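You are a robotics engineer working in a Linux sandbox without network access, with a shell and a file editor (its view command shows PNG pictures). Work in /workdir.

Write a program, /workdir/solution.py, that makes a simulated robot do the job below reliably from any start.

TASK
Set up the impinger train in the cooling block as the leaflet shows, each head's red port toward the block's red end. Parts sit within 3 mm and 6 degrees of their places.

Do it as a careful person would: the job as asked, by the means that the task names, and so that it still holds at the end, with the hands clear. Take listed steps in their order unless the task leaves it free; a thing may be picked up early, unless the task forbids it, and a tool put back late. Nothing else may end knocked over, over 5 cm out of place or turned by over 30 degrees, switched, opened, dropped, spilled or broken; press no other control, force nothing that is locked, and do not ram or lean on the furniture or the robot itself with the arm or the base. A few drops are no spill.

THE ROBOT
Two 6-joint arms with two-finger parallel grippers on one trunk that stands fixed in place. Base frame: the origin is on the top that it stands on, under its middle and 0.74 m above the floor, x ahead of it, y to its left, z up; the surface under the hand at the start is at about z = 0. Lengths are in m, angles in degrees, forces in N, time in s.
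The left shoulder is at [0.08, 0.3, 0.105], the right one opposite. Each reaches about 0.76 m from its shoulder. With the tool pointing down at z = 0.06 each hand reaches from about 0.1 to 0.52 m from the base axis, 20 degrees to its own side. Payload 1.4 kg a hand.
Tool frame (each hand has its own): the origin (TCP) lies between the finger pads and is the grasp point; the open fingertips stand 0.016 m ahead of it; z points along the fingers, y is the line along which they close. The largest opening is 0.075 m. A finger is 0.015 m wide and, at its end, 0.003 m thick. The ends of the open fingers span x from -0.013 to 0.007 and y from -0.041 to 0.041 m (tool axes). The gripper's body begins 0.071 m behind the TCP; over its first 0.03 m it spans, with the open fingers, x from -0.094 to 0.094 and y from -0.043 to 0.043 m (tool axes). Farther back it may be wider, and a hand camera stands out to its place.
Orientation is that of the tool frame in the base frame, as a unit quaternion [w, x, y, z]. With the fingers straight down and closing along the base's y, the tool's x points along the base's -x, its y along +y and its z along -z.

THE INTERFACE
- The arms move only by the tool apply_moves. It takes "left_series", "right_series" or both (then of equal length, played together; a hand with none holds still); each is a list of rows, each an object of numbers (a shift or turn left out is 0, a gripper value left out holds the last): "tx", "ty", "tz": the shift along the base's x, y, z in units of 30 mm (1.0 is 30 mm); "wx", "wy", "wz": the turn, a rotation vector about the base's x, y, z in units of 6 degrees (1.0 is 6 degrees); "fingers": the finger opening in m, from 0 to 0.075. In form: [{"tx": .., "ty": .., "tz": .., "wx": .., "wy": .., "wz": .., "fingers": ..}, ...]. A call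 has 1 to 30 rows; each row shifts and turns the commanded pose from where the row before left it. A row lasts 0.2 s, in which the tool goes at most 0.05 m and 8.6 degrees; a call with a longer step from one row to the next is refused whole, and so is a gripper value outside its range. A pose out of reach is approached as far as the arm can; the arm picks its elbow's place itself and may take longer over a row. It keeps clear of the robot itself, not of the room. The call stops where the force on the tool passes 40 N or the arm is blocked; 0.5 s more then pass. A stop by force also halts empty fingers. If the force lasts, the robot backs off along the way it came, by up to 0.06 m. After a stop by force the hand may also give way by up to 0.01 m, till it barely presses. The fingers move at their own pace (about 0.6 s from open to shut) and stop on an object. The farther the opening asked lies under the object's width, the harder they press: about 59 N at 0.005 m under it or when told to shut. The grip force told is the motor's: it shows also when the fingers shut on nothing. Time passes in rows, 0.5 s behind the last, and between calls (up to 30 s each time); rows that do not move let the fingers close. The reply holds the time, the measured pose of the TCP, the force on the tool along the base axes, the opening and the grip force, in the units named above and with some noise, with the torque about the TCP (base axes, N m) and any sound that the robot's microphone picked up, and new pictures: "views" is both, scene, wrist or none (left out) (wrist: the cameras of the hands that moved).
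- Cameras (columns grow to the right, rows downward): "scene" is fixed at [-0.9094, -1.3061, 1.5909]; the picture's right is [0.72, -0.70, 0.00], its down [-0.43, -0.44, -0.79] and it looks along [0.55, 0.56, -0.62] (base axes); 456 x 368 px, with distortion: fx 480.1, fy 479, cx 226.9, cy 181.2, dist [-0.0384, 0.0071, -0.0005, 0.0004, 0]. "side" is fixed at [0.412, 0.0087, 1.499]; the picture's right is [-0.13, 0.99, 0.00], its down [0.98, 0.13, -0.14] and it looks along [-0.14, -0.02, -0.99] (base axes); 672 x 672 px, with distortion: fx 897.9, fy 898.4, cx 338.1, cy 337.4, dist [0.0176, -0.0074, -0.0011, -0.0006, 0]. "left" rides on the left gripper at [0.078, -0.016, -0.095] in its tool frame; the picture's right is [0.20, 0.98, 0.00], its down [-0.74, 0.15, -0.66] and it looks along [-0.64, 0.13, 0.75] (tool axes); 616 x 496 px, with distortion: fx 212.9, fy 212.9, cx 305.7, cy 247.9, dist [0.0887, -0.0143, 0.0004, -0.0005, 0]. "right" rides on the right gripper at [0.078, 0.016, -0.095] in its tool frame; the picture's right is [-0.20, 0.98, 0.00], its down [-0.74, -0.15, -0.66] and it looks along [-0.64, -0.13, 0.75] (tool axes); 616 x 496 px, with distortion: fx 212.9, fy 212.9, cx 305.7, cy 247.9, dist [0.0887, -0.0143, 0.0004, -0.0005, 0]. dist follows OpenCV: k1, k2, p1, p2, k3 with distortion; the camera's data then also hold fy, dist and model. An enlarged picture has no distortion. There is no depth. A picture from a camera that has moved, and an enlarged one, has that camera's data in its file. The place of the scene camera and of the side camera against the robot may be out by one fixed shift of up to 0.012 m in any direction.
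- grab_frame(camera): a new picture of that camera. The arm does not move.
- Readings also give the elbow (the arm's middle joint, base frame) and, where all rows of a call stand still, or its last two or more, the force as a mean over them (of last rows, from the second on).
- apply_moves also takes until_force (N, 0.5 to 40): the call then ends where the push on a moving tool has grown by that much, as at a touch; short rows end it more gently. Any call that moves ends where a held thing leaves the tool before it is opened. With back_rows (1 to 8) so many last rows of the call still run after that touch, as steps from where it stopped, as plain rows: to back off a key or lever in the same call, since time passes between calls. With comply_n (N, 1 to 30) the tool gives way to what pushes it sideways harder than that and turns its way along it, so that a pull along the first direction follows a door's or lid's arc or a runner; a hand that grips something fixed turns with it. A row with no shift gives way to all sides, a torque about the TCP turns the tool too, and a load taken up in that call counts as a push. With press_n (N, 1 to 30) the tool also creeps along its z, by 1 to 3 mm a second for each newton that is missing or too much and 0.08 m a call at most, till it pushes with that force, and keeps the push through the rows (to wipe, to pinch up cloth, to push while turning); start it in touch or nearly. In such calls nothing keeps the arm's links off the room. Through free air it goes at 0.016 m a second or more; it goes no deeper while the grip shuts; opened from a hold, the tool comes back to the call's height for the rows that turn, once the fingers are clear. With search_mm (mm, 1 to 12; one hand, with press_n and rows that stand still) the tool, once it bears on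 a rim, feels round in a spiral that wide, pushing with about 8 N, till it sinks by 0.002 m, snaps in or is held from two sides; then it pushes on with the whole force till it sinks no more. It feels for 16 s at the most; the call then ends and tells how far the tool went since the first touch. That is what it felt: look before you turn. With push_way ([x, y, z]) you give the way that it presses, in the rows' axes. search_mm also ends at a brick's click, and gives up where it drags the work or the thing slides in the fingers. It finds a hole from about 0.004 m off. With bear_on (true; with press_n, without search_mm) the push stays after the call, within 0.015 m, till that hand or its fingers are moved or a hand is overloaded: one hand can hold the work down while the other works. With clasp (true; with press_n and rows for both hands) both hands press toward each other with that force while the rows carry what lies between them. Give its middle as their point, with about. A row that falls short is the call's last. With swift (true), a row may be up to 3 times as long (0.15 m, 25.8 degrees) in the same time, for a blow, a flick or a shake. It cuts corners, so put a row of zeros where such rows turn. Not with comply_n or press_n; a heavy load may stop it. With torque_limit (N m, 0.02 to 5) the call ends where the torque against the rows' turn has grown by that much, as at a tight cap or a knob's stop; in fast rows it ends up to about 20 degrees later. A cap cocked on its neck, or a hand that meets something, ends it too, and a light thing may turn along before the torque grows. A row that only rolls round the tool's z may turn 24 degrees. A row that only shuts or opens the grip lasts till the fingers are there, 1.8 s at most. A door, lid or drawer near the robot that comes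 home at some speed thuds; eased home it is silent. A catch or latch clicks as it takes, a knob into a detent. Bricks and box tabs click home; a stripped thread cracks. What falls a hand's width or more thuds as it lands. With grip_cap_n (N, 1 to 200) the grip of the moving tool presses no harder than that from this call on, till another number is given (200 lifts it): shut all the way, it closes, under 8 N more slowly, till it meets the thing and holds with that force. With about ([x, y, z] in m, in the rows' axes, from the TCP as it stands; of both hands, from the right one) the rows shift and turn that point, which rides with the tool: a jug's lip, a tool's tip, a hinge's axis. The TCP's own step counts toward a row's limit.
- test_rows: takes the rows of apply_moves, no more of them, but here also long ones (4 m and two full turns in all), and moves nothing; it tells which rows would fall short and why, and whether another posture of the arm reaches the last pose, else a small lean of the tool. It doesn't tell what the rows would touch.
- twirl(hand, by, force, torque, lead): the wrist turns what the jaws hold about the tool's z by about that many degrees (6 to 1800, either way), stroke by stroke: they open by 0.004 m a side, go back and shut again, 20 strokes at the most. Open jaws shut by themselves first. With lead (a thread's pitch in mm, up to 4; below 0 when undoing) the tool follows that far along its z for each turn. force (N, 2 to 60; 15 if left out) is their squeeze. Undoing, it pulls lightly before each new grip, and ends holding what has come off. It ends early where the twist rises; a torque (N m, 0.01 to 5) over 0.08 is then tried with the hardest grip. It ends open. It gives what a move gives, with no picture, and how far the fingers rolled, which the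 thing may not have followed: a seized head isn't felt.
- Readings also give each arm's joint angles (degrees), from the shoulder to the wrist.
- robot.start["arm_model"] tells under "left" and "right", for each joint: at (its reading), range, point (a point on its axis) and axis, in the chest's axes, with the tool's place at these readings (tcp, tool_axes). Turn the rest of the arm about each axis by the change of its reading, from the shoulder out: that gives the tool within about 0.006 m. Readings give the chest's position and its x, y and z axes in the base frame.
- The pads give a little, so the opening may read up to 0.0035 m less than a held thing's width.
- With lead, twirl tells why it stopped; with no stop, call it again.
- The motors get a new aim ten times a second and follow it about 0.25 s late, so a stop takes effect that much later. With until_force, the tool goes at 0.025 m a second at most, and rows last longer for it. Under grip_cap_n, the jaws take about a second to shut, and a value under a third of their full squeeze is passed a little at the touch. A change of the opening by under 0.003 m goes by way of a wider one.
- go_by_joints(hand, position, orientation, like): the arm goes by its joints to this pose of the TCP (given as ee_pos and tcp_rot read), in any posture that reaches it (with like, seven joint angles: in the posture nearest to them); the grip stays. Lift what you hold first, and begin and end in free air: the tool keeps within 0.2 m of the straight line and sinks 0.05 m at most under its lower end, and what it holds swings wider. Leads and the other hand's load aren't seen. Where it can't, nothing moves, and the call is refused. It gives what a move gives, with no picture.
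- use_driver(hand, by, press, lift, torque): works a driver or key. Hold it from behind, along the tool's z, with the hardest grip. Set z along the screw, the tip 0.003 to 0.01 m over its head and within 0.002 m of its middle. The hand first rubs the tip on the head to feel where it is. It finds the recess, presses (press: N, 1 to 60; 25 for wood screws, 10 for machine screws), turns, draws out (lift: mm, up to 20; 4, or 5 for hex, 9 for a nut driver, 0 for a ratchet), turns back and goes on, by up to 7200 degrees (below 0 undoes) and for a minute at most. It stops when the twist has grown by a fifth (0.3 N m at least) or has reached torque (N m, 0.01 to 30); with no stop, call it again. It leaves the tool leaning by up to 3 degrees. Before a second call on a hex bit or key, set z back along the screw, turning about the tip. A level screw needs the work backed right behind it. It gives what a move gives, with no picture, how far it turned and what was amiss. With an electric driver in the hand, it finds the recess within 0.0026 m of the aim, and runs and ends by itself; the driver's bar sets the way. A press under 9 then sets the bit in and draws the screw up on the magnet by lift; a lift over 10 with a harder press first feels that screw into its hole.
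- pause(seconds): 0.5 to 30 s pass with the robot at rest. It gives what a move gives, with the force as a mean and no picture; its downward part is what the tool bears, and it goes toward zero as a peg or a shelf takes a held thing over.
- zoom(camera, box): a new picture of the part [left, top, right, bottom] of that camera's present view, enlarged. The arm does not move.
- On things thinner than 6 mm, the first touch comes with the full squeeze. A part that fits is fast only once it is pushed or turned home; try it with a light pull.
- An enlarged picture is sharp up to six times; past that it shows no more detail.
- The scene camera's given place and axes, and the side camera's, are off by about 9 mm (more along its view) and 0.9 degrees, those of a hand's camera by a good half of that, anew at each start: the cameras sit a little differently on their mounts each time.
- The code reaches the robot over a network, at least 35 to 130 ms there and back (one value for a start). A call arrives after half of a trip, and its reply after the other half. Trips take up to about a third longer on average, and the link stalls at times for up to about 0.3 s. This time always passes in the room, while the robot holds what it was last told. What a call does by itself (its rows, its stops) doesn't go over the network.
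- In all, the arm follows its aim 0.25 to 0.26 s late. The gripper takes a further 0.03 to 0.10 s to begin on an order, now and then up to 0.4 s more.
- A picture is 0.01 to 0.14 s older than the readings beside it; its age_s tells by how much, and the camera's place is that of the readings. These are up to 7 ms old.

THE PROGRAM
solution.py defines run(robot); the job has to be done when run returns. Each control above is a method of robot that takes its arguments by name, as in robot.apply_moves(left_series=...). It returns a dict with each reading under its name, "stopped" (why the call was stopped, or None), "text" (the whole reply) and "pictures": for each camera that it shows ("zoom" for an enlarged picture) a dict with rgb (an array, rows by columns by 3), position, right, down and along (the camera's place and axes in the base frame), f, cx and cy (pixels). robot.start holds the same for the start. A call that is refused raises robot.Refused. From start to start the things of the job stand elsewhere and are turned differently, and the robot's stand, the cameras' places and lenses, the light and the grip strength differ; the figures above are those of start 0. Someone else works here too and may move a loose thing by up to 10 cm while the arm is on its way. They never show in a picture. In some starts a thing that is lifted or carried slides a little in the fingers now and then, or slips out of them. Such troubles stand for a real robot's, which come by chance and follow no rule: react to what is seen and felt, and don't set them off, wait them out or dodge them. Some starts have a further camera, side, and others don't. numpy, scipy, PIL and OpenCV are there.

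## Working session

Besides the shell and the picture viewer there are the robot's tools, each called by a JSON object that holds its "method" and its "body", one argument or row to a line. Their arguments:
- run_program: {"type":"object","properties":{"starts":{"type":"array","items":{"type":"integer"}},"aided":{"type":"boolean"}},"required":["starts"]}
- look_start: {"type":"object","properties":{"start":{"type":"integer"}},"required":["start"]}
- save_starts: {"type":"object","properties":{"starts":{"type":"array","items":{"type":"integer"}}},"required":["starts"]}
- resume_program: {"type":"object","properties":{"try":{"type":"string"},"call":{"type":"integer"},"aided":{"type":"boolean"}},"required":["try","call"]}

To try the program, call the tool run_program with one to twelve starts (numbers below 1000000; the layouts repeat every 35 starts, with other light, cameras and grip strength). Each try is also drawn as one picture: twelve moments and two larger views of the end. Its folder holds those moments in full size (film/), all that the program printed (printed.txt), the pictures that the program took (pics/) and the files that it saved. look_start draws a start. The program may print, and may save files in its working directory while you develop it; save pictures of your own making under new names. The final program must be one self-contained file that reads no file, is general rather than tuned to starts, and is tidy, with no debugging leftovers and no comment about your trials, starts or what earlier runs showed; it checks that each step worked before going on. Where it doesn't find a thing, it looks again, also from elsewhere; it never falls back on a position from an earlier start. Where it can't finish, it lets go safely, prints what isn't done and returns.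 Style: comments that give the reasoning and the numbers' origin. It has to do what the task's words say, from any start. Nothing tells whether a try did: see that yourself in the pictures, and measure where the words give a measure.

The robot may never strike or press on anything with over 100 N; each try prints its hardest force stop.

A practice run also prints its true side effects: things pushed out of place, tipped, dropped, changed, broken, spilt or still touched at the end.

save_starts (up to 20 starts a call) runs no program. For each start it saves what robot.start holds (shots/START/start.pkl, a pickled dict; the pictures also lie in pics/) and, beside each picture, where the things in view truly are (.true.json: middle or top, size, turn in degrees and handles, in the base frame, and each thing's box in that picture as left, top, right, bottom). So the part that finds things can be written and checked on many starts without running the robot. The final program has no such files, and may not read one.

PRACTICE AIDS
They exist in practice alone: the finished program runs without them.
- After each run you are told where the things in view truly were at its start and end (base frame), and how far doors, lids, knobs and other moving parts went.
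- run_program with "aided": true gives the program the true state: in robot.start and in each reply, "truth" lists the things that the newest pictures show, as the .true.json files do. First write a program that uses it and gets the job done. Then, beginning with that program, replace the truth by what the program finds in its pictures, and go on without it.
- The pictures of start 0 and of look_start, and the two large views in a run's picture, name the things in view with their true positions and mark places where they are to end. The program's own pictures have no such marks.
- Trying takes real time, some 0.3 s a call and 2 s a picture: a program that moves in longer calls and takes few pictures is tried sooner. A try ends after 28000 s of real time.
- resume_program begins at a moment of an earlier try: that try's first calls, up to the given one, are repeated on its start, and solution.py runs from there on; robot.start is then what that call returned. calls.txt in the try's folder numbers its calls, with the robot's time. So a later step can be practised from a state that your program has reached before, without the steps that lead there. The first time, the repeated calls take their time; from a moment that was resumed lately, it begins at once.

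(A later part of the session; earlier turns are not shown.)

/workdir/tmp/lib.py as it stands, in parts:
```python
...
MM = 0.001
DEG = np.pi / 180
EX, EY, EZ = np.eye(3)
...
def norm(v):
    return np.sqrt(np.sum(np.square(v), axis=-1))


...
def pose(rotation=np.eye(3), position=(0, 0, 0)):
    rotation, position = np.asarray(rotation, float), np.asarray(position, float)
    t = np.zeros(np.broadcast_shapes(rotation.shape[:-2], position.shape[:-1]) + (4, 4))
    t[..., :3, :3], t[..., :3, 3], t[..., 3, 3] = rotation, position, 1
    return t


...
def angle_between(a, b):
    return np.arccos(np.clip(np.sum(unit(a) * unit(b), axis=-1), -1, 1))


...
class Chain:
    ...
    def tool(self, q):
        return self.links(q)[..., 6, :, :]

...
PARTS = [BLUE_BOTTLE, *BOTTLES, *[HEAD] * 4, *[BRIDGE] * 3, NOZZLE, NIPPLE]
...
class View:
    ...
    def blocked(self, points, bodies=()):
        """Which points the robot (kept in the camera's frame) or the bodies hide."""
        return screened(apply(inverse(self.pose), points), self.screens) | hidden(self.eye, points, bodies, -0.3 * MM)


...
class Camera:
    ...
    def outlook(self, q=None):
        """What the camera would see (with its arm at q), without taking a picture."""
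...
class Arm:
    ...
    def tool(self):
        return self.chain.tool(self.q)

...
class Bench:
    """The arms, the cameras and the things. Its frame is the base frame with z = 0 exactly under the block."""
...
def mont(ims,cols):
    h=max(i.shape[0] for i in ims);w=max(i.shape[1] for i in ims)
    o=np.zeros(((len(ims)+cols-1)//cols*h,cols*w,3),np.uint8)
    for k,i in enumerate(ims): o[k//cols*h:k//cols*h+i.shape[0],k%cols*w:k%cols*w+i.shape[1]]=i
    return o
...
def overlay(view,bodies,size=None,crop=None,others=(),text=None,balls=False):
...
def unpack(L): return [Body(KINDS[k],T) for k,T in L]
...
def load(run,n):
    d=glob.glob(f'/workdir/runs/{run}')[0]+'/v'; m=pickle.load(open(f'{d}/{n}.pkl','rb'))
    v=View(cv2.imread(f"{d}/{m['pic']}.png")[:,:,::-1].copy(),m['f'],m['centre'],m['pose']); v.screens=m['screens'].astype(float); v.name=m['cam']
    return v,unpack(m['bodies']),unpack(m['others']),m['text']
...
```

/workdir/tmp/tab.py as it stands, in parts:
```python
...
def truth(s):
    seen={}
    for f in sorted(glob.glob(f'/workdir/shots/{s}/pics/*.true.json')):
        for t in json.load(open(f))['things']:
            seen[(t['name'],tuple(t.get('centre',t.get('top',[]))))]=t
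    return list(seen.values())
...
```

```bash
cd /workdir; cat src/60_bench.py exp/dev.py exp/e5.py
```

```text
# ---------------------------------------------------------------------------
# The bench: what is known to lie where, and how to find out
# ---------------------------------------------------------------------------

def around(points, margin):
    signs = np.r_[np.eye(3), -np.eye(3)]
    return (np.reshape(points, (-1, 1, 3)) + signs * margin).reshape(-1, 3)


def levelled(place):
    """The pose stood upright on the bench."""
    return pose(axis_rot(2, np.arctan2(place[1, 0], place[0, 0])), place[:3, 3] * [1, 1, 0])


class Bench:
    """The arms, the cameras and the things. Its frame is the base frame with z = 0 exactly under the block."""

    def __init__(self, robot):
        self.rng = np.random.default_rng(0)
        self.arms = [Arm(robot, side) for side in ("left", "right")]
        names = [name for name in ("side", "scene", "left", "right") if name in robot.start["pictures"]]
        self.cameras = [Camera(robot, name, self.arms) for name in names]
        self.things = [Body(MAST, pose())] + [Body(FOOT_PLATE, pose(position=arm.told.foot * [1, 1, 0])) for arm in self.arms]
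        # Till the things are found, stay above the tallest of them (a bottle) and near the robot.
        self.unknown = [slab([-1, -2, -1], [2, 2, 0.115]), slab([0.46, -2, -1], [2, 2, 0.3])]
        self.block, self.vantages = None, []

    def camera_of(self, arm):
        return next(camera for camera in self.cameras if camera.arm is arm)

    def others(self, *bodies):
        return [thing for thing in self.things if thing not in bodies]

    def room(self, arm, things=None, other_parked=False):
        other = self.arms[arm is self.arms[0]]
        balls = other.balls(other.parked if other_parked else other.q, other.opening)
        balls = np.r_[balls[:Room.ARM], balls[Room.ARM::3]] + [0, 0, 0, 25 * MM]
        return Room(arm, (self.others(arm.load) if things is None else things) + self.unknown + [Bulk(balls)])

    def travel(self, arm, goal, opening=None):
        """Bring an arm to a posture by a free route."""
        for _ in range(3):
            if np.abs(arm.q - goal).max() < 1.5 * DEG:
                return
            route = self.room(arm).route(goal, arm.opening if opening is None else opening, self.rng)
            if route is None:
                raise Trouble(f"no free way for the {arm.side} arm")
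            arm.follow(route, opening)
        if np.abs(arm.q - goal).max() > 3 * DEG:
            raise Trouble(f"the {arm.side} arm does not get there")

    def take_vantage(self, arm, points, near, far, subjects=()):
        """Move a hand's camera to where it sees the points, from a side that it has not seen them from."""
        camera, middle = self.camera_of(arm), points.mean(0)
        bearing = np.arctan2(*(middle - arm.chain.foot)[1::-1])
        q = self.rng.uniform([-50, -35, 40, -10, -50, -105], [50, 55, 135, 82, 50, 105], (20000, 6)) * DEG
        q[:, 0] += np.clip(bearing, -1.2, 1.2)
        tools = arm.chain.tool(q)
        places = tools @ arm.mount
        local = np.einsum("nij,nki->nkj", places[:, :3, :3], points[::1 + len(points) // 12] - places[:, None, :3, 3])
        across, down = (local[..., k] / np.maximum(local[..., 2], 1e-3) for k in (0, 1))
        sight = places[:, :3, 3] - middle
        # The fingers fill the picture from a fifth of the focal length above its middle downward.
        good = ((np.abs(across) < 1.15) & (down > -0.95) & (down < -0.2)).mean(1)
        good *= (norm(sight) > near) & (norm(sight) < far) & (unit(sight)[:, 2] > 0.5)
        good *= (arm.chain.solve(tools)[1] > 5 * DEG) & (tools[:, 2, 3] > 0.05)
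        merit = 4 * good - 0.25 * np.abs(q - arm.q).max(1)
        earlier = [(place, posture) for owner, place, posture, spot in self.vantages
                   if owner is arm and norm(spot - middle) < 0.1]
        if earlier:
            merit += np.min([np.minimum(norm(places[:, :3, 3] - place) / 0.3, 0.7) + np.minimum(norm(q - posture), 1.6) / 2
                             for place, posture in earlier], axis=0)
        best = np.argsort(-merit)[:min(300, (good > 0.4).sum())]
        best = best[self.room(arm).on_way(q[best], arm.opening) > 20 * MM][:25]
        shown = [1 - camera.outlook(q[k]).blocked(points, self.others(*subjects)).mean() for k in best]
        for k in best[np.argsort(-merit[best] - 4 * np.array(shown))][:3]:
            route = self.room(arm).route(q[k], arm.opening, self.rng)
            if route:
                self.vantages.append((arm, places[k, :3, 3], q[k], middle))
                arm.follow(route)
                return True
        return False

    # -- Calibration ---------------------------------------------------------

    def find_mount(self, arm):
        """Where the hand's camera truly sits, from the outline of its open fingers."""
        view = self.camera_of(arm).look(apply(arm.tool, around(FINGERS.shape.edges[:, :3] * [1, 0.8, 1], 6 * MM)))
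        view.pose, view.screens = arm.told_mount, np.zeros((0, 4))
        tries = [Body(FINGERS, pose(position=shift)) for shift in [np.zeros(3), *around(np.zeros(3), 6 * MM)]]
        shares = [support(fit([body], [view], {body: doubt(6, 0.5)}, reach=10 * MM)[0], body)[0] for body in tries]
        NOTE("mount", arm.side, max(shares), gap(pose(), tries[np.argmax(shares)].pose) / U6)
        if max(shares) > 0.7:
            arm.mount = inverse(tries[np.argmax(shares)].pose) @ arm.told_mount
        return max(shares) > 0.7

    def sight_block(self, camera, spot, span):
        """The block as one camera sees it, with the view; or None."""
        view = camera.look(around(self.block.corners, span - 0.15) if self.block else spot + grid((3, 3)).reshape(-1, 2) @ [EX * 0.3, EY * span] - [0.3, span, 0])
        if view is None:
            return None
        # A camera that is not yet calibrated puts the bench at a wrong height.
        for floors in ([0], [-25 * MM, -12 * MM, 12 * MM, 25 * MM]):
            for body in guesses(BLOCK, view, spot, span, floors, [], 3):
                share, amount = support(fit([body], [view], {body: doubt(25, 4)}, reach=12 * MM)[0], body)
                NOTE("block", camera.name, share, amount, SHOW(view, [body], "block"))
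                if share > 0.55 and amount > 0.6 and colour_match(body, [view], []) > 0.5:
                    return body, view
        return None

    def calibrate(self):
        """Find the block, then learn from pictures of it how the arms and cameras are truly placed."""
        for arm in self.arms:
            # The wrist is near the end of its range: lean the tool outward as it rises.
            outward = unit((arm.tool[:3, 3] - arm.chain.foot) * [1, 1, 0])
            arm.slide(nudged(arm.tool, np.r_[EZ * 0.06 - outward * 0.03, np.cross(outward, EZ) * 0.2]), 20 * MM)
            arm.follow([arm.parked], WIDE_OPEN)
        for camera in self.cameras + self.cameras[-2:] * 3:
            spot = np.array([0.35, 0, 0.04])
            if camera.arm:
                spot[1] = self.rng.uniform(-0.1, 0.3) * camera.arm.way
                self.take_vantage(camera.arm, around(spot, 0.12), 0.3, 0.6)
            seen = self.sight_block(camera, spot, 0.7)
            if seen:
                break
        else:
            raise Trouble("the cooling block is not to be seen")
        self.block = seen[0].at(levelled(seen[0].pose))
        self.things.append(self.block)
        sightings = []
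        for arm in self.arms:
            mounted, count = self.find_mount(arm), 0
            for _ in range(14):
                reach = norm(self.block.middle - arm.chain.foot)
                if count < 6 and self.take_vantage(arm, self.block.corners[1:8:2], 0.2, max(0.36, reach - 0.25), [self.block]):
                    mounted = mounted or self.find_mount(arm)
                    seen = self.sight_block(self.camera_of(arm), self.block.middle, 0.17 if count else 0.2)
                    if seen:
                        sightings.append((arm, seen[1].told, inverse(seen[1].pose) @ seen[0].pose))
                        self.adjust(sightings)
                        count += 1
            if count < 4 or not mounted:
                raise Trouble(f"the {arm.side} arm could not be calibrated")
            self.travel(arm, arm.parked)
        for camera in self.cameras[:-2]:
            seen = self.sight_block(camera, self.block.middle, 0.21)
            if seen:
                body, view = seen
                view.pose = shifted(view.pose, self.block.middle - body.middle)
                fit([self.block], [view], {view: doubt(20, 1.5)}, reach=8 * MM)
                NOTE("fixed", camera.name, gap(camera.place, view.pose) / U6)
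                camera.place = view.pose
            else:
                self.cameras.remove(camera)

    def adjust(self, sightings):
        """Fit the joints' slips, the feet's shifts and the block's place to all sightings of the block."""
        first = self.block.pose
        usual = np.r_[np.repeat([0.7 * DEG, 3 * DEG], 3)]  # the wrist's joints are the soft ones

        def misfits(x):
            self.block.pose = nudged(first, np.r_[x[18:20], 0, 0, 0, x[20]])
            rows = []
            for arm, own in zip(self.arms, (x[:9], x[9:18])):
                arm.correct(own[:6], own[6:])
                # In the middle of its range, the hand is where it is read to within some millimetres.
                q = np.array([0, 25, 75, 80, 0, 0]) * DEG
                rows += [own[:6] / usual, gap(arm.told.tool(q), arm.chain.tool(q + arm.slip))[:3] / (4 * MM)]
            for arm, told, seen in sightings:
                tool = arm.camera_pose(told) @ inverse(arm.mount)
                rows.append(gap(tool, self.block.pose @ inverse(arm.mount @ seen)) / np.repeat([1 * MM, 0.25 * DEG], 3))
            return np.concatenate(rows)

        begin = np.concatenate([np.r_[arm.slip, arm.chain.foot - arm.told.foot] for arm in self.arms] + [np.zeros(3)])
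        left = misfits(least_squares(misfits, begin, x_scale=0.01, loss="soft_l1", f_scale=2, ftol=1e-4, max_nfev=30).x)
        NOTE("adjust", len(sightings), np.sqrt(np.mean(left[18:].reshape(-1, 6) ** 2, 0)), self.block.pose[:3, 3] / MM)

    # -- Measuring and searching ---------------------------------------------

    def shown(self, view, body):
        """The share of a body's outline that a camera has in sight."""
        points = apply(body.pose, body.shape.contour(apply(inverse(body.pose), view.eye), 4)[0])
        return (view.holds(view.project(points)) & ~view.blocked(points, self.others(body))).mean()

    def views_of(self, bodies, count, margin=8 * MM, skip=()):
        """Enlarged pictures of the bodies from the cameras that see them best as they stand."""
        worth = {}
        for camera in self.cameras:
            outlook = camera.outlook()
            share = min(self.shown(outlook, body) for body in bodies)
            if camera not in skip and share > 0.3:
                worth[camera] = share * min(outlook.scale(bodies[0].middle), 700)
        points = around(np.concatenate([body.corners for body in bodies]), margin)
        views = [camera.look(points) for camera in sorted(worth, key=worth.get, reverse=True)[:count]]
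        return [view for view in views if view]

    def merit(self, body, views, found):
        """How sure it is that the body lies as fitted: about 0.7 if it does, under 0.4 if not."""
        share, amount = support(found, body)
        return share * min(1, amount / 0.6) ** 0.5 * (0.3 + 0.7 * min(1, colour_match(body, views, self.things) / 0.6))

    def best_fit(self, options, views, reach):
        """Fit each of some poses of a thing to the views: the best one and its merit."""
        places, results = [view.pose for view in views], [(0.0, None)]
        for body in options:
            free = {view: doubt(1.5, 0.1) for view in views[1:]} | {body: doubt(8, 15)}
            found, _ = fit([body], views, free, self.things, reach)
            results.append((self.merit(body, views, found), body))
            for view, place in zip(views, places):
                view.pose = place
        return max(results, key=lambda result: result[0])

    def examine(self, kind, camera, spot):
        """Look closely at a spot for a thing of this kind, and take it in if it is there."""
        span = 1.5 * kind.shape.radius + 10 * MM
        view = camera.look(around(spot, span + 10 * MM))
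        if view is None:
            return None
        sight = np.linspace(spot, at_height(view, unit(spot - view.eye), 0.13), 14)
        floors = [0] + [thing.corners[:, 2].max() for thing in self.things
                        if thing.kind in (BLOCK, RACK, STAND) and thing.distance(sight).min() < 0.5 * kind.shape.radius]
        merit, body = self.best_fit(guesses(kind, view, spot, span, floors, self.things, 5), [view], 2 * kind.fine)
        NOTE("examine", kind.name, camera.name, spot / MM, merit, body and SHOW(view, [body], "%.2f" % merit, self.things))
        if merit < 0.3:
            return None
        views = [view] + self.views_of([body], 2, 12 * MM, skip=[camera])
        merit, body = self.best_fit([body.at(body.pose @ twin) for twin in kind.twins], views, 5 * MM)
        NOTE("  then", merit, [v.camera.name for v in views], body and [SHOW(v, [body], "+%.2f" % merit, self.things) for v in views])
        if merit < 0.42 or body.corners[:, 2].min() < -8 * MM:
            return None
        if clearance(np.r_[body.middle, 0][None], self.things)[0] < -2 * MM:
            return None
        self.things.append(body)
        return body

    def scan(self, camera, middle, wanted, thorough):
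        """Search a stretch of the bench with one camera, and strike what it finds off the wanted kinds."""
        half = np.array([0.36, 0.24])
        view = camera.look(middle + (grid((3, 3)).reshape(-1, 2) - 1) * (half + 0.03) @ [EX, EY])
        for kind in dict.fromkeys(wanted) if view else ():
            for spot, strange in colour_spots(kind, view, middle, half, self.things):
                sight = np.linspace(spot * [1, 1, 0.2], at_height(view, unit(spot - view.eye), 0.1), 20)
                taken = any(thing.distance(sight).min() < 4 * MM for thing in self.things
                            if thing.kind in PARTS and (thing.kind.colour == kind.colour or kind is HEAD))
                if kind in wanted and (strange or thorough) and not taken and self.examine(kind, camera, spot):
                    wanted.remove(kind)

    def find_fixture(self, kind, camera, spot):
        view = camera.look(around(spot, 0.42))
        if view is None:
            return False
        options = guesses(kind, view, spot, 0.45, [0], self.things, 4)
        merits = [self.merit(body, [view], fit([body], [view], {body: doubt([20, 20, 1], [0.2, 0.2, 10])},
                                               self.things, 2 * kind.fine)[0]) for body in options]
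        NOTE("fixture", kind.name, camera.name, np.array(merits), options and SHOW(view, [options[np.argmax(merits)]], "%.2f" % max(merits), self.things))
        if max(merits, default=0) < 0.42:
            return False
        self.things.append(options[np.argmax(merits)])
        return True

    def search(self, wanted, rounds=2):
        """Look for the wanted kinds all over the bench, from ever new places. Returns those not found."""
        wanted = list(wanted)
        stretches = [np.array([0.32, self.block.middle[1] + 0.36 * k, 0]) for k in (0, -1, 1)]
        for thorough in [False] + [True] * (rounds - 1):
            for camera, middle in itertools.product(self.cameras, stretches):
                if wanted and (camera.arm is None or self.take_vantage(camera.arm, around(middle, 0.15)[[0, 1, 3, 4]], 0.3, 0.55)):
                    self.scan(camera, middle, wanted, thorough)
        return wanted

import pickle,time,json,glob,sys,os
np.set_printoptions(precision=2,suppress=True,linewidth=170)
U6=np.r_[[MM]*3,[DEG]*3]
def mont(ims,cols):
    h=max(i.shape[0] for i in ims);w=max(i.shape[1] for i in ims)
    o=np.zeros(((len(ims)+cols-1)//cols*h,cols*w,3),np.uint8)
    for k,i in enumerate(ims): o[k//cols*h:k//cols*h+i.shape[0],k%cols*w:k%cols*w+i.shape[1]]=i
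    return o
def mkview(p): 
    T=pose(np.array([p['right'],p['down'],p['along']]).T,p['position']); u,_,vt=np.linalg.svd(T[:3,:3]); T[:3,:3]=u@vt
    return View(p['rgb'],p['f'],[p['cx'],p['cy']],T)
def overlay(view,bodies,size=None,crop=None,others=(),text=None,balls=False):
    lo,hi=np.zeros(2),view.size*1.
    if crop is not None:
        uv=view.project(np.concatenate([b.corners for b in crop])); uv=np.clip(uv,0,view.size); c=(uv.min(0)+uv.max(0))/2; h=(uv.max(0)-uv.min(0)).max()*.58+4; lo,hi=c-h,c+h
    k=1 if size is None else size/(hi-lo).max()
    im=cv2.warpAffine(view.level(0),np.array([[k,0,-lo[0]*k],[0,k,-lo[1]*k]]),tuple(int(x+.5) for x in (hi-lo)*k),flags=cv2.INTER_CUBIC)[:,:,::-1].copy()
    for b in bodies:
        e=Edges(b,view,list(bodies)+list(others),.001)
        if e.count:
            for p,a in zip((e.pixels-lo)*k,e.agreement()): cv2.circle(im,tuple(int(x*16) for x in p),12,(0,255,0) if a>.4 else (255,0,255),-1,cv2.LINE_AA,4)
    if balls:
        g=np.stack(np.meshgrid(np.arange(0,im.shape[1],2),np.arange(0,im.shape[0],2)),-1)
        m=view.blocked(view.eye+3*view.rays(g.reshape(-1,2)/k+lo)).reshape(g.shape[:2]).astype('u1')
        cv2.drawContours(im,[c*2 for c in cv2.findContours(m,cv2.RETR_LIST,cv2.CHAIN_APPROX_NONE)[0]],-1,(0,255,255))
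    if text: cv2.putText(im,text,(3,14),0,.45,(0,0,0),3); cv2.putText(im,text,(3,14),0,.45,(0,255,255),1)
    return im
def undist(p):
    K=np.array([[p['f'],0,p['cx']],[0,p['fy'],p['cy']],[0,0,1]]); K2=K.copy(); K2[1,1]=p['f']
    return mkview({**p,'rgb':cv2.undistort(p['rgb'],K,np.array(p['dist']),None,K2)})
DEV=dict(n=0,robot=None,t0=time.time(),dir='.',t=0,keep=True)
def NOTE(*a):
    with open(DEV['dir']+'/note.txt','a') as f:
        print('%4.0f %4.0f %3.0f c%d'%(DEV['t'],time.time()-DEV['t0'],time.process_time(),DEV.get('calls',0)),*[('%.2f'%x if isinstance(x,float) else x) for x in a],file=f)
KINDS={k.name:k for k in globals().values() if isinstance(k,Kind)}
def pack(bodies): return [(b.kind.name,b.pose) for b in bodies]
def unpack(L): return [Body(KINDS[k],T) for k,T in L]
def SHOW(view,bodies,text='',others=()):
    DEV['n']+=1; n=DEV['n']; d=DEV['dir']+'/v'; os.makedirs(d,exist_ok=True)
    if not hasattr(view,'saved'): view.saved=n; cv2.imwrite(f'{d}/{n}.png',view.level(0)[:,:,::-1],[cv2.IMWRITE_PNG_COMPRESSION,1])
    pickle.dump(dict(pic=view.saved,f=view.f,centre=view.centre,pose=view.pose,screens=view.screens.astype('f4'),cam=view.camera.name,bodies=pack(bodies),others=pack([o for o in others if o not in bodies]),text=text),open(f'{d}/{n}.pkl','wb'))
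    return f'#{n}'
def load(run,n):
    d=glob.glob(f'/workdir/runs/{run}')[0]+'/v'; m=pickle.load(open(f'{d}/{n}.pkl','rb'))
    v=View(cv2.imread(f"{d}/{m['pic']}.png")[:,:,::-1].copy(),m['f'],m['centre'],m['pose']); v.screens=m['screens'].astype(float); v.name=m['cam']
    return v,unpack(m['bodies']),unpack(m['others']),m['text']
def watchdog(seconds):
    import threading,traceback
    main=threading.current_thread().ident
    def bite():
        print('WATCHDOG'); traceback.print_stack(sys._current_frames()[main],file=sys.stdout); sys.stdout.flush(); os._exit(1)
    t=threading.Timer(seconds,bite); t.daemon=True; t.start()
class OutOfTime(BaseException): pass
class Spy:
    """logs every call; ends the run cleanly when real time is up"""
    def __init__(s,robot,limit): s.r=robot; s.start=robot.start; s.Refused=robot.Refused; s.limit=limit; s.f=open('moves.pkl','wb'); watchdog(limit+120); cv2.setNumThreads(1)
    def __getattr__(s,name):
        def call(**kw):
            if time.time()-DEV['t0']>s.limit: raise OutOfTime()
            r=getattr(s.r,name)(**kw); DEV['t']=r.get('t',DEV['t']); DEV['calls']=DEV.get('calls',0)+1; DEV['last']=r
            pickle.dump((name,kw,{k:v for k,v in r.items() if k!='pictures'}),s.f); s.f.flush()
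            return r
        return call
def run(robot):
    robot=Spy(robot,500)
    try:
        bench=Bench(robot)
        NOTE('gains',[c.gains for c in bench.cameras])
        bench.calibrate()
        for a in bench.arms: NOTE(a.side,a.slip/DEG,(a.chain.foot-a.told.foot)/MM)
        for kind in (LEAFLET,RACK,STAND):
            for c in bench.cameras:
                if c.arm: bench.take_vantage(c.arm,around(bench.block.middle,.2)[[0,1,3,4]],.3,.6)
                if bench.find_fixture(kind,c,bench.block.middle): break
        left=bench.search(PARTS)
        NOTE('missing',[k.name for k in left]); print('missing',[k.name for k in left])
    except OutOfTime: print('out of time')
    finally: pickle.dump((pack(bench.things),[(a.slip,a.chain.foot-a.told.foot,a.mount) for a in bench.arms]),open('things.pkl','wb'))
```

```bash
cd /workdir; cat runs/009_start2/note.txt | cut -c1-200 | head -120; cat tmp/tab.py
```

```text
   0    0   1 c0 gains [array([1.07, 1.1 , 1.21]), array([1.05, 1.04, 1.09]), array([1.17, 1.15, 1.25]), array([1.11, 1.13, 1.23])]
   7    7   1 c5 block side 0.88 1.00 #1
   7    8   1 c6 mount left 0.94 [ 2.69 -3.98  2.84  0.13  0.18  0.59]
  12   12   1 c8 block left 0.74 1.00 #2
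  12   12   1 c8 adjust 1 [0.   0.   0.03 0.09 0.03 0.  ] [ 381.9  -112.51    0.  ]
  15   15   2 c10 block left 0.86 1.00 #3
  15   15   2 c10 adjust 2 [0.18 0.12 0.36 0.42 0.31 0.49] [ 381.95 -113.34    0.  ]
  18   18   2 c12 block left 0.80 1.00 #4
  18   18   2 c12 adjust 3 [0.52 0.59 0.16 0.76 0.14 0.73] [ 381.46 -112.95    0.  ]
  20   20   2 c14 block left 0.80 1.00 #5
  20   20   2 c14 adjust 4 [0.59 0.93 0.59 0.76 0.41 0.66] [ 381.77 -112.4     0.  ]
  25   25   2 c16 block left 0.80 1.00 #6
  25   25   2 c16 adjust 5 [0.6  0.95 0.81 0.7  0.61 0.67] [ 381.82 -112.09    0.  ]
  27   27   3 c18 block left 0.81 1.00 #7
  27   27   3 c18 adjust 6 [0.61 0.9  0.96 0.62 0.84 0.75] [ 382.25 -111.66    0.  ]
  34   34   3 c21 mount right 0.94 [ 1.16 -1.52  3.56  0.18  0.77 -0.26]
  37   37   3 c23 block right 0.84 1.00 #8
  37   37   3 c23 adjust 7 [0.57 0.83 0.88 0.58 0.8  0.69] [ 377.87 -109.71    0.  ]
  40   41   4 c25 block right 0.90 1.00 #9
  40   41   4 c25 adjust 8 [0.53 0.78 0.83 0.56 0.77 0.65] [ 378.25 -109.3     0.  ]
  42   43   4 c27 block right 0.87 1.00 #10
  42   43   4 c27 adjust 9 [0.55 0.76 0.79 0.62 0.75 0.68] [ 378.29 -109.46    0.  ]
  45   46   4 c29 block right 0.86 0.98 #11
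  45   46   4 c29 adjust 10 [0.54 0.72 0.78 0.61 0.75 0.65] [ 378.36 -109.54    0.  ]
  47   49   5 c31 block right 0.86 1.00 #12
  47   49   5 c31 adjust 11 [0.53 0.7  0.75 0.61 0.69 0.62] [ 378.45 -109.51    0.  ]
  50   52   5 c33 block right 0.90 1.00 #13
  50   52   5 c33 adjust 12 [0.57 0.68 0.73 0.63 0.66 0.69] [ 378.5 -109.5    0. ]
  54   57   5 c35 block side 0.91 1.00 #14
  54   57   5 c35 fixed side [  8.91 -11.4    4.22  -0.09  -0.12   0.03]
  54   57   5 c36 block scene 0.69 0.48 #15
  54   57   5 c36 block scene 0.30 0.52 #16
  54   57   5 c36 block scene 0.70 0.48 #17
  54   57   5 c36 block scene 0.70 0.48 #18
  54   57   5 c36 block scene 0.69 0.48 #19
  54   57   5 c36 block scene 0.70 0.48 #20
  54   57   5 c36 left [-0.34  0.1   0.15 -0.32  2.05 -1.02] [-2.17 -2.8  -0.07]
  54   57   5 c36 right [-0.09  0.12  0.39  3.6  -0.04  2.81] [17.77  0.83 -0.57]
  54   59   6 c37 fixture leaflet side [0.69 0.42 0.3  0.36] #21
  54   60   6 c38 fixture fittings rack side [0.89 0.72 0.67 0.69] #22
  54   62   6 c39 fixture head stand side [0.06 0.07 0.12 0.1 ] #23
  58   65   7 c41 fixture head stand left [0.55 0.45 0.25 0.24] #24
  58   68   7 c43 examine blue bottle side [123.8   -4.42  68.  ] 0.64 #25
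  58   68   7 c43   then 0.64 ['side'] ['#26']
  58   70   7 c44 examine blue bottle side [ 333.59 -111.09   68.  ] 0.08 #27
  58   71   8 c45 examine yellow bottle side [458.52 100.93  68.  ] 0.74 #28
  58   72   8 c46   then 0.70 ['side', 'left'] ['#29', '#30']
  58   76  10 c47 examine head side [ 403.55 -325.75   20.  ] 0.56 #31
  58   78  10 c48   then 0.34 ['side', 'left'] ['#32', '#33']
  58   80  11 c49 examine head side [ 345.57 -327.11   20.  ] 0.71 #34
  58   82  11 c50   then 0.45 ['side', 'left'] ['#35', '#36']
  58   84  13 c51 examine head side [ 285.06 -315.73   20.  ] 0.65 #37
  58   86  13 c52   then 0.27 ['side', 'left'] ['#38', '#39']
  58   90  15 c53 examine head side [ 292.09 -177.71   20.  ] 0.35 #40
  58   92  15 c54   then 0.21 ['side', 'left'] ['#41', '#42']
  58   95  17 c55 examine head side [ 292.82 -239.3    20.  ] 0.22 #43
  58  101  20 c56 examine head side [ 206.62 -264.95   20.  ] 0.08 #44
  58  106  22 c57 examine head side [ 340.69 -273.16   20.  ] 0.58 #45
  58  108  22 c58   then 0.29 ['side', 'left'] ['#46', '#47']
  58  109  23 c59 examine head side [ 665.44 -339.7    20.  ] 0.04 #48
  58  113  26 c60 examine head side [ 426.47 -204.87   20.  ] 0.20 #49
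  58  118  28 c61 examine head side [ 208.03 -181.02   20.  ] 0.27 #50
  58  121  29 c62 examine bridge side [ 438.53 -192.99   40.  ] 0.52 #51
  58  122  29 c63   then 0.30 ['side', 'left'] ['#52', '#53']
  58  123  29 c64 examine bridge side [129.95  68.03  40.  ] 0.53 #54
  58  123  29 c64   then 0.53 ['side'] ['#55']
  58  124  29 c65 examine bridge side [318.59 125.77  40.  ] 0.55 #56
  58  125  29 c66   then 0.61 ['side', 'left'] ['#57', '#58']
  58  127  30 c67 examine nozzle side [173.85 -65.09  24.  ] 0.76 #59
  58  128  30 c68   then 0.73 ['side', 'left'] ['#60', '#61']
  58  130  30 c69 examine nipple side [336.48 -97.47  20.  ] 0.61 #62
  58  131  30 c70   then 0.63 ['side', 'left'] ['#63', '#64']
  58  137  33 c72 examine head side [  83.21 -679.11   20.  ] 0.28 #65
  58  141  35 c73 examine head side [  27.1  -678.98   20.  ] 0.27 #66
  58  145  37 c74 examine head side [ 135.98 -674.62   20.  ] 0.29 #67
  58  149  39 c75 examine head side [ 188.61 -670.14   20.  ] 0.11 #68
  58  153  40 c76 examine head side [ 241.09 -665.67   20.  ] 0.21 #69
  58  158  43 c77 examine head side [ -25.09 -686.81   20.  ] 0.29 #70
  58  162  45 c78 examine head side [ 411.87 -496.96   20.  ] 0.22 #71
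  58  165  46 c79 examine head side [ 320.   -661.47   20.  ] 0.13 #72
  58  170  49 c80 examine head side [ 405.97 -292.45   20.  ] 0.70 #73
  58  172  49 c81   then 0.14 ['side', 'left'] ['#74', '#75']
  58  175  51 c82 examine head side [ 345.06 -326.27   20.  ] 0.71 #76
  58  177  51 c83   then 0.26 ['side', 'left'] ['#77', '#78']
  58  180  52 c85 examine blue bottle side [245.83 294.81  68.  ] 0.64 #79
  58  180  52 c85   then 0.65 ['side'] ['#80']
  58  182  52 c86 examine orange bottle side [374.39 199.74  68.  ] 0.73 #81
  58  183  52 c87   then 0.68 ['side', 'left'] ['#82', '#83']
  58  185  53 c88 examine head side [145.4   69.31  20.  ] 0.12 #84
  58  187  54 c89 examine head side [495.9  24.3  20. ] 0.17 #85
  58  189  55 c90 examine head side [-24.78 254.24  20.  ] 0.17 #86
  58  191  55 c91 examine head side [-18.75 319.54  20.  ] 0.12 #87
  58  193  55 c92 examine head side [197.68 475.85  20.  ] 0.06 #88
  58  194  56 c93 examine head side [15.1  85.97 20.  ] 0.18 #89
  58  196  57 c94 examine head side [-26.84 200.6   20.  ] 0.12 #90
  58  199  57 c95 examine head side [-20.05 372.96  20.  ] 0.06 #91
  58  200  58 c96 examine head side [-31.95 118.79  20.  ] 0.13 #92
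  58  203  59 c97 examine bridge side [379.64 411.17  40.  ] 0.38 #93
  58  203  59 c97   then 0.38 ['side'] ['#94']
  58  204  59 c98 examine bridge side [131.3  67.   40. ] 0.53 #95
  58  204  59 c98   then 0.54 ['side'] ['#96']
  58  205  59 c99 examine bridge side [387.67 444.1   40.  ] 0.38 #97
  58  205  59 c99   then 0.38 ['side'] ['#98']
 119  211  60 c102 examine head left [140.53  50.5   20.  ] 0.22 #99
 119  213  61 c103 examine head left [ 324.82 -321.52   20.  ] 0.48 #100
 119  214  61 c104   then 0.63 ['left', 'side'] ['#101', '#102']
 119  216  62 c105 examine head left [ 454.17 -195.13   20.  ] 0.13 #103
 119  217  62 c106 examine head left [268.55  98.52  20.  ] 0.01 #104
 119  219  63 c107 examine head left [491.3  -60.78  20.  ] 0.13 #105
 119  221  64 c108 examine head left [ 493.31 -126.95   20.  ] 0.12 #106
 119  223  64 c109 examine head left [ 274.18 -336.72   20.  ] 0.44 #107
 119  225  65 c110   then 0.77 ['left', 'side'] ['#108', '#109']
 119  226  65 c111 examine head left [223.6   71.07  20.  ] 0.03 #110
 119  227  65 c112 examine head left [ 18.83 -56.96  20.  ] 0.54 #111
 119  227  65 c112   then 0.51 ['left'] ['#112']
 119  229  66 c113 examine bridge left [ 434.51 -194.82   40.  ] 0.69 #113
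 119  231  66 c114   then 0.61 ['left', 'side'] ['#114', '#115']
 119  231  66 c115 examine bridge left [136.73  57.51  40.  ] 0.34 #116
 119  232  66 c116   then 0.32 ['left', 'side'] ['#117', '#118']
 130  237  67 c119 examine bridge left [ 627.71 -651.58   40.  ] 0.07 #119
import json,glob
def truth(s):
    seen={}
    for f in sorted(glob.glob(f'/workdir/shots/{s}/pics/*.true.json')):
        for t in json.load(open(f))['things']:
            seen[(t['name'],tuple(t.get('centre',t.get('top',[]))))]=t
    return list(seen.values())
if __name__=='__main__':
  names={}
  for s in range(36):
    T=truth(s)
    o=f'{s}:'
    for n,a in [('impinger bottle','B'),('impinger head','H'),('bridge tube','U'),('inlet nozzle','Z'),('outlet nipple','N'),('head stand','S')]:
        o+=' '+a
        for t in T:
            if t['name']==n:
                o+=' (%d,%d'%(t['centre'][0]*100,t['centre'][1]*100)
                if n=='head stand': o+=' y%d'%t['yaw']
                if t['tilt']!=(90 if a=='H' else 0): o+=' t%d z%d'%(t['tilt'],t['centre'][2]*1000)
                elif a=='H' and t['centre'][2]!=0.018: o+=' z%d'%(t['centre'][2]*1000)
                o+=')'
    for t in T: names[t['name']]=names.get(t['name'],0)+1
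    print(o)
  print(names)
```

```bash
cd /workdir; ls runs/009_start2; tail -n +120 runs/009_start2/note.txt | cut -c1-160; cat > tmp/cmp.py <<'E'
from lib import *
from tab import truth
NAMES={'impinger bottle':'bottle','impinger head':'head','bridge tube':'bridge','inlet nozzle':'nozzle','outlet nipple':'nipple','head stand':'head stand'}
def cmp(run,verbose=True):
    d=glob.glob(f'/workdir/runs/{run}')[0]; s=int(d.split('start')[-1])
    things=unpack(pickle.load(open(d+'/things.pkl','rb'))[0]); T=truth(s)
    used=set()
    for t in T:
        n=NAMES.get(t['name'])
        if not n: continue
        c=np.array(t['centre']); cand=[b for b in things if b.kind.name.endswith(n)]
        b=min(cand,key=lambda b:norm(b.middle-c),default=None)
        if b is None or norm(b.middle-c)>.025: print(s,'MISSING',n,c,t['tilt']); continue
        used.add(b)
        if verbose: print(s,n,c,(b.middle-c)/MM,t['tilt'],round(angle_between(b.pose[:3,2],EZ)/DEG))
    for b in things:
        if b not in used and b.kind in PARTS: print(s,'FALSE',b.kind.name,b.middle)
if __name__=='__main__':
    for r in sys.argv[1:]: cmp(r)
E
cd tmp; python3 cmp.py 009_start2 009_start9; cat > sh.py <<'E'
from lib import *
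run=sys.argv[1]; size=int(sys.argv[2]); cols=int(sys.argv[3]); ims=[]
for a in sys.argv[4:]:
    crop=a.endswith('c'); raw=a.endswith('r'); a=a.rstrip('cr')
    ns=range(int(a.split('-')[0]),int(a.split('-')[-1])+1)
    for n in ns:
        v,b,o,t=load(run,n); ims.append(overlay(v,[] if raw else b,size,b[:1] if crop else None,o,f'{n} {v.name} {t}'))
cv2.imwrite('/workdir/tmp/o.png',mont(ims,cols))
E
python3 sh.py 009_start2 400 4 15 23 24 31 33 36 39 47 53 75 112 95
```

```text
calls.txt
film
film.png
moves.pkl
note.txt
pics
printed.txt
solution.py
things.pkl
v
 130  237  67 c119 examine bridge left [ 627.71 -651.58   40.  ] 0.07 #119
 130  238  67 c120 examine bridge left [ 598.62 -667.52   40.  ] 0.00 None
 130  239  68 c121 examine bridge left [ 603.35 -626.78   40.  ] 0.14 #120
 130  240  68 c122 examine bridge left [ 657.   -675.29   40.  ] 0.13 #121
 130  241  68 c123 examine bridge left [ 572.47 -644.78   40.  ] 0.00 None
 130  242  68 c124 examine bridge left [ 531.64 -656.85   40.  ] 0.00 None
 130  243  68 c125 examine bridge left [ 645.63 -620.91   40.  ] 0.10 #122
 130  244  69 c126 examine bridge left [ 627.05 -692.25   40.  ] 0.08 #123
 130  245  69 c127 examine bridge left [ 517.55 -626.61   40.  ] 0.00 None
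 130  245  69 c128 examine bridge left [ 566.83 -677.02   40.  ] 0.00 None
 137  250  69 c131 examine bridge left [333.84 417.    40.  ] 0.36 #124
 137  250  69 c131   then 0.36 ['left'] ['#125']
 137  251  69 c132 examine bridge left [330.68 467.37  40.  ] 0.34 #126
 137  251  69 c132   then 0.36 ['left'] ['#127']
 137  252  70 c133 examine bridge left [360.41 481.36  40.  ] 0.31 #128
 137  252  70 c133   then 0.29 ['left'] ['#129']
 137  253  70 c134 examine bridge left [366.7  423.04  40.  ] 0.37 #130
 137  253  70 c134   then 0.36 ['left'] ['#131']
 137  254  70 c135 examine bridge left [354.15 391.37  40.  ] 0.24 #132
 142  260  71 c138 examine bridge right [125.52  70.04  40.  ] 0.43 #133
 142  261  71 c139   then 0.46 ['right', 'side'] ['#134', '#135']
 142  261  71 c139 missing []
2 bottle [0.12 0.01 0.05] [ 2.68  1.63 -4.32] 0 0
2 bottle [0.24 0.31 0.05] [ 2.87  1.82 -2.11] 0 1
2 bottle [0.46 0.11 0.05] [ 4.26  2.75 -3.69] 0 0
2 bottle [0.37 0.21 0.05] [ 3.33  2.72 -3.88] 0 0
2 MISSING head [ 0.37 -0.48  0.02] 90
2 head [ 0.38 -0.36  0.02] [1.39 0.95 0.55] 90 90
2 head [ 0.32 -0.34  0.01] [1.57 1.07 1.24] 79 79
2 MISSING head [ 0.17 -0.47  0.02] 90
2 bridge [0.13 0.07 0.02] [ 0.52  2.3  -1.96] 0 2
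2 bridge [ 0.43 -0.19  0.02] [ 2.66 -3.05 -2.82] 0 1
2 bridge [0.31 0.13 0.02] [ 3.71  1.04 -2.5 ] 0 0
2 nozzle [ 0.17 -0.07  0.02] [ 3.94  0.83 -3.09] 0 1
2 nipple [ 0.33 -0.1   0.02] [ 4.02  1.14 -3.39] 0 0
2 head stand [ 0.26 -0.41  0.05] [-0.81 -0.1  -4.09] 0 0
2 FALSE head [ 0.39 -0.36  0.01]
2 FALSE head [0.05 0.02 0.05]
9 bottle [ 0.3  -0.11  0.05] [ 3.11 -1.97 -3.05] 0 0
9 bottle [ 0.32 -0.25  0.05] [ 3.41 -3.04 -3.14] 0 0
9 bottle [0.11 0.04 0.05] [ 2.18  0.62 -0.85] 0 0
9 bottle [0.43 0.06 0.05] [ 4.1  -1.33 -2.75] 0 0
9 head [ 0.31 -0.59  0.02] [ 0.91 -1.96  2.17] 90 90
9 MISSING head [ 0.38 -0.6   0.02] 90
9 head [ 0.52 -0.52  0.02] [ 2.31 -0.1  -0.38] 90 90
9 head [ 0.16 -0.37  0.02] [2.48 0.33 0.05] 90 90
9 bridge [ 0.14 -0.12  0.02] [ 1.98 -0.81 -2.24] 0 0
9 bridge [ 0.46 -0.21  0.02] [ 3.57 -0.64 -2.43] 0 0
9 bridge [ 0.12 -0.48  0.02] [ 2.66  0.6  -1.03] 0 0
9 nozzle [0.31 0.04 0.02] [ 2.75 -0.4  -0.99] 0 1
9 nipple [0.21 0.03 0.02] [ 1.61  2.37 -2.14] 0 2
```

View /workdir/tmp/o.png

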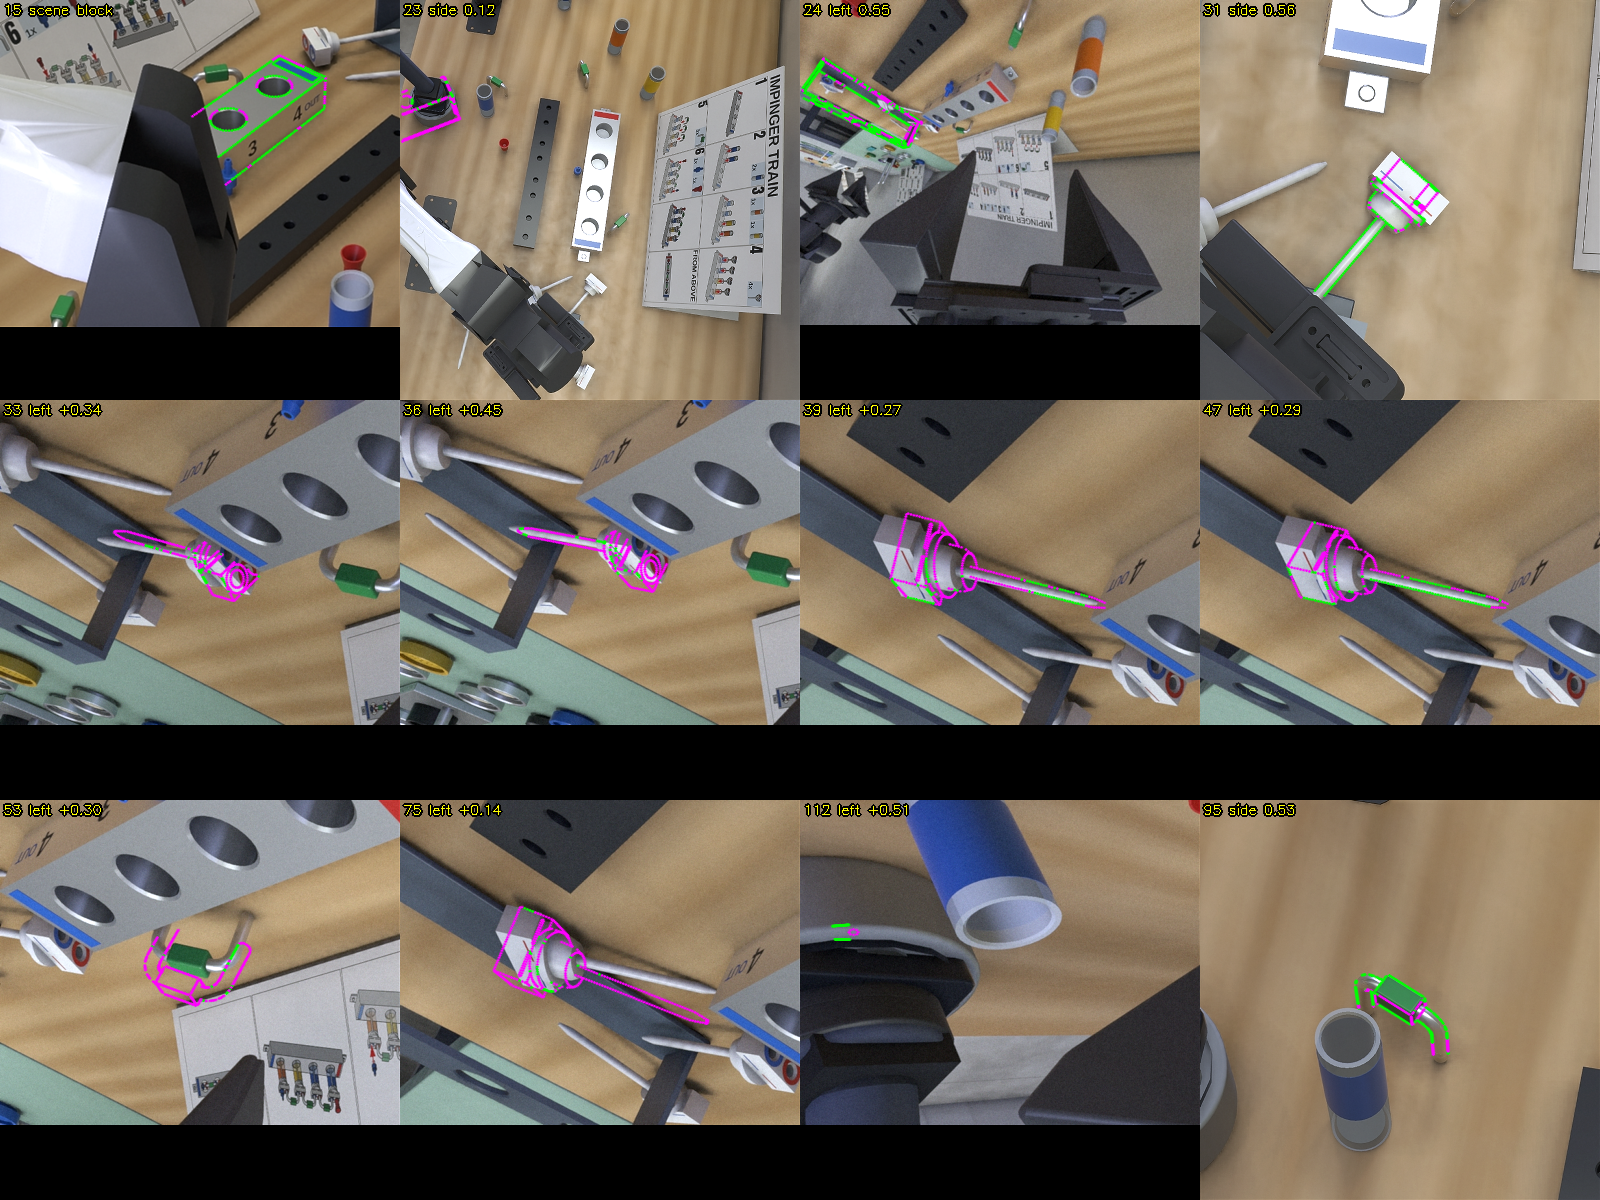

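```bash
cd /workdir/tmp; cat > park.py <<'E'
from lib import *
class R: pass
res={}
for s in range(0,40):
    r=R(); r.start=pickle.load(open(f'../shots/{s}/start.pkl','rb'))
    b=Bench(r)
    if s==0: print([ (a.told.low/DEG,a.told.high/DEG) for a in b.arms])
    if s<12: print(s,b.cameras[0].place[:3,3],b.cameras[1].place[:3,3])
    pts=np.array([[x,y,0.02] for x in np.arange(.06,.6,.04) for y in np.arange(-.68,.52,.04)])
    for P in [(35,-10,85,78),(90,-10,85,78),(110,-10,85,78),(90,-40,120,70),(120,0,110,40),(110,20,90,20),(135,20,90,20),(0,-70,140,60),(45,-70,140,60),(90,-70,150,40)]:
        for a in b.arms: a.reading=a.told.tool(np.array([P[0]*a.way,*P[1:],0,0])*DEG)
        res.setdefault(P,[]).append([c.outlook().blocked(pts).mean() for c in b.cameras[:2]]+list(b.arms[0].reading[:3,3]))
for k,v in res.items(): print(k,np.mean(v,0))
ims=[cv2.imread(f'../shots/{s}/pics/000_scene.png') for s in range(0,24,2)]
cv2.imwrite('o.png',mont([cv2.resize(i,(400,320)) for i in ims],4))
E
python3 park.py
```

```text
[(array([-173.,  -88.,    2.,  -88.,  -88., -118.]), array([148., 118., 175.,  88.,  88., 118.])), (array([-148.,  -88.,    2.,  -88.,  -88., -118.]), array([173., 118., 175.,  88.,  88., 118.]))]
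0 [0.41 0.01 1.5 ] [-0.91 -1.31  1.59]
1 [-0.11 -0.14  1.46] [-0.18  0.34  0.92]
2 [ 0.27 -0.43  1.06] [-0.23  0.53  0.75]
3 [-0.1  -0.28  1.39] [-0.14  0.48  0.79]
4 [-0.16 -0.01  1.37] [-0.25 -0.6   1.06]
5 [0.14 0.01 1.14] [-0.4   0.6   1.09]
6 [ 0.05 -0.2   1.07] [-0.22  0.37  0.79]
7 [-0.07 -0.2   1.44] [-0.68  0.98  1.04]
8 [-0.15 -0.07  1.06] [-0.34  0.79  1.57]
9 [0.02 0.48 0.78] [ 0.62 -0.85  0.78]
10 [-0.26 -0.07  1.37] [-0.31  0.31  0.81]
11 [ 0.01 -0.19  1.1 ] [-0.22  0.39  0.87]
(35, -10, 85, 78) [0.17 0.25 0.28 0.45 0.25]
(90, -10, 85, 78) [0.12 0.27 0.06 0.57 0.25]
(110, -10, 85, 78) [ 0.11  0.25 -0.03  0.55  0.25]
(90, -40, 120, 70) [0.15 0.31 0.06 0.46 0.18]
(120, 0, 110, 40) [ 0.09  0.18 -0.12  0.61  0.11]
(110, 20, 90, 20) [ 0.07  0.15 -0.12  0.79  0.14]
(135, 20, 90, 20) [ 0.05  0.11 -0.31  0.67  0.14]
(0, -70, 140, 60) [0.13 0.21 0.2  0.3  0.15]
(45, -70, 140, 60) [0.11 0.22 0.16 0.4  0.15]
(90, -70, 150, 40) [0.16 0.28 0.06 0.49 0.14]
```

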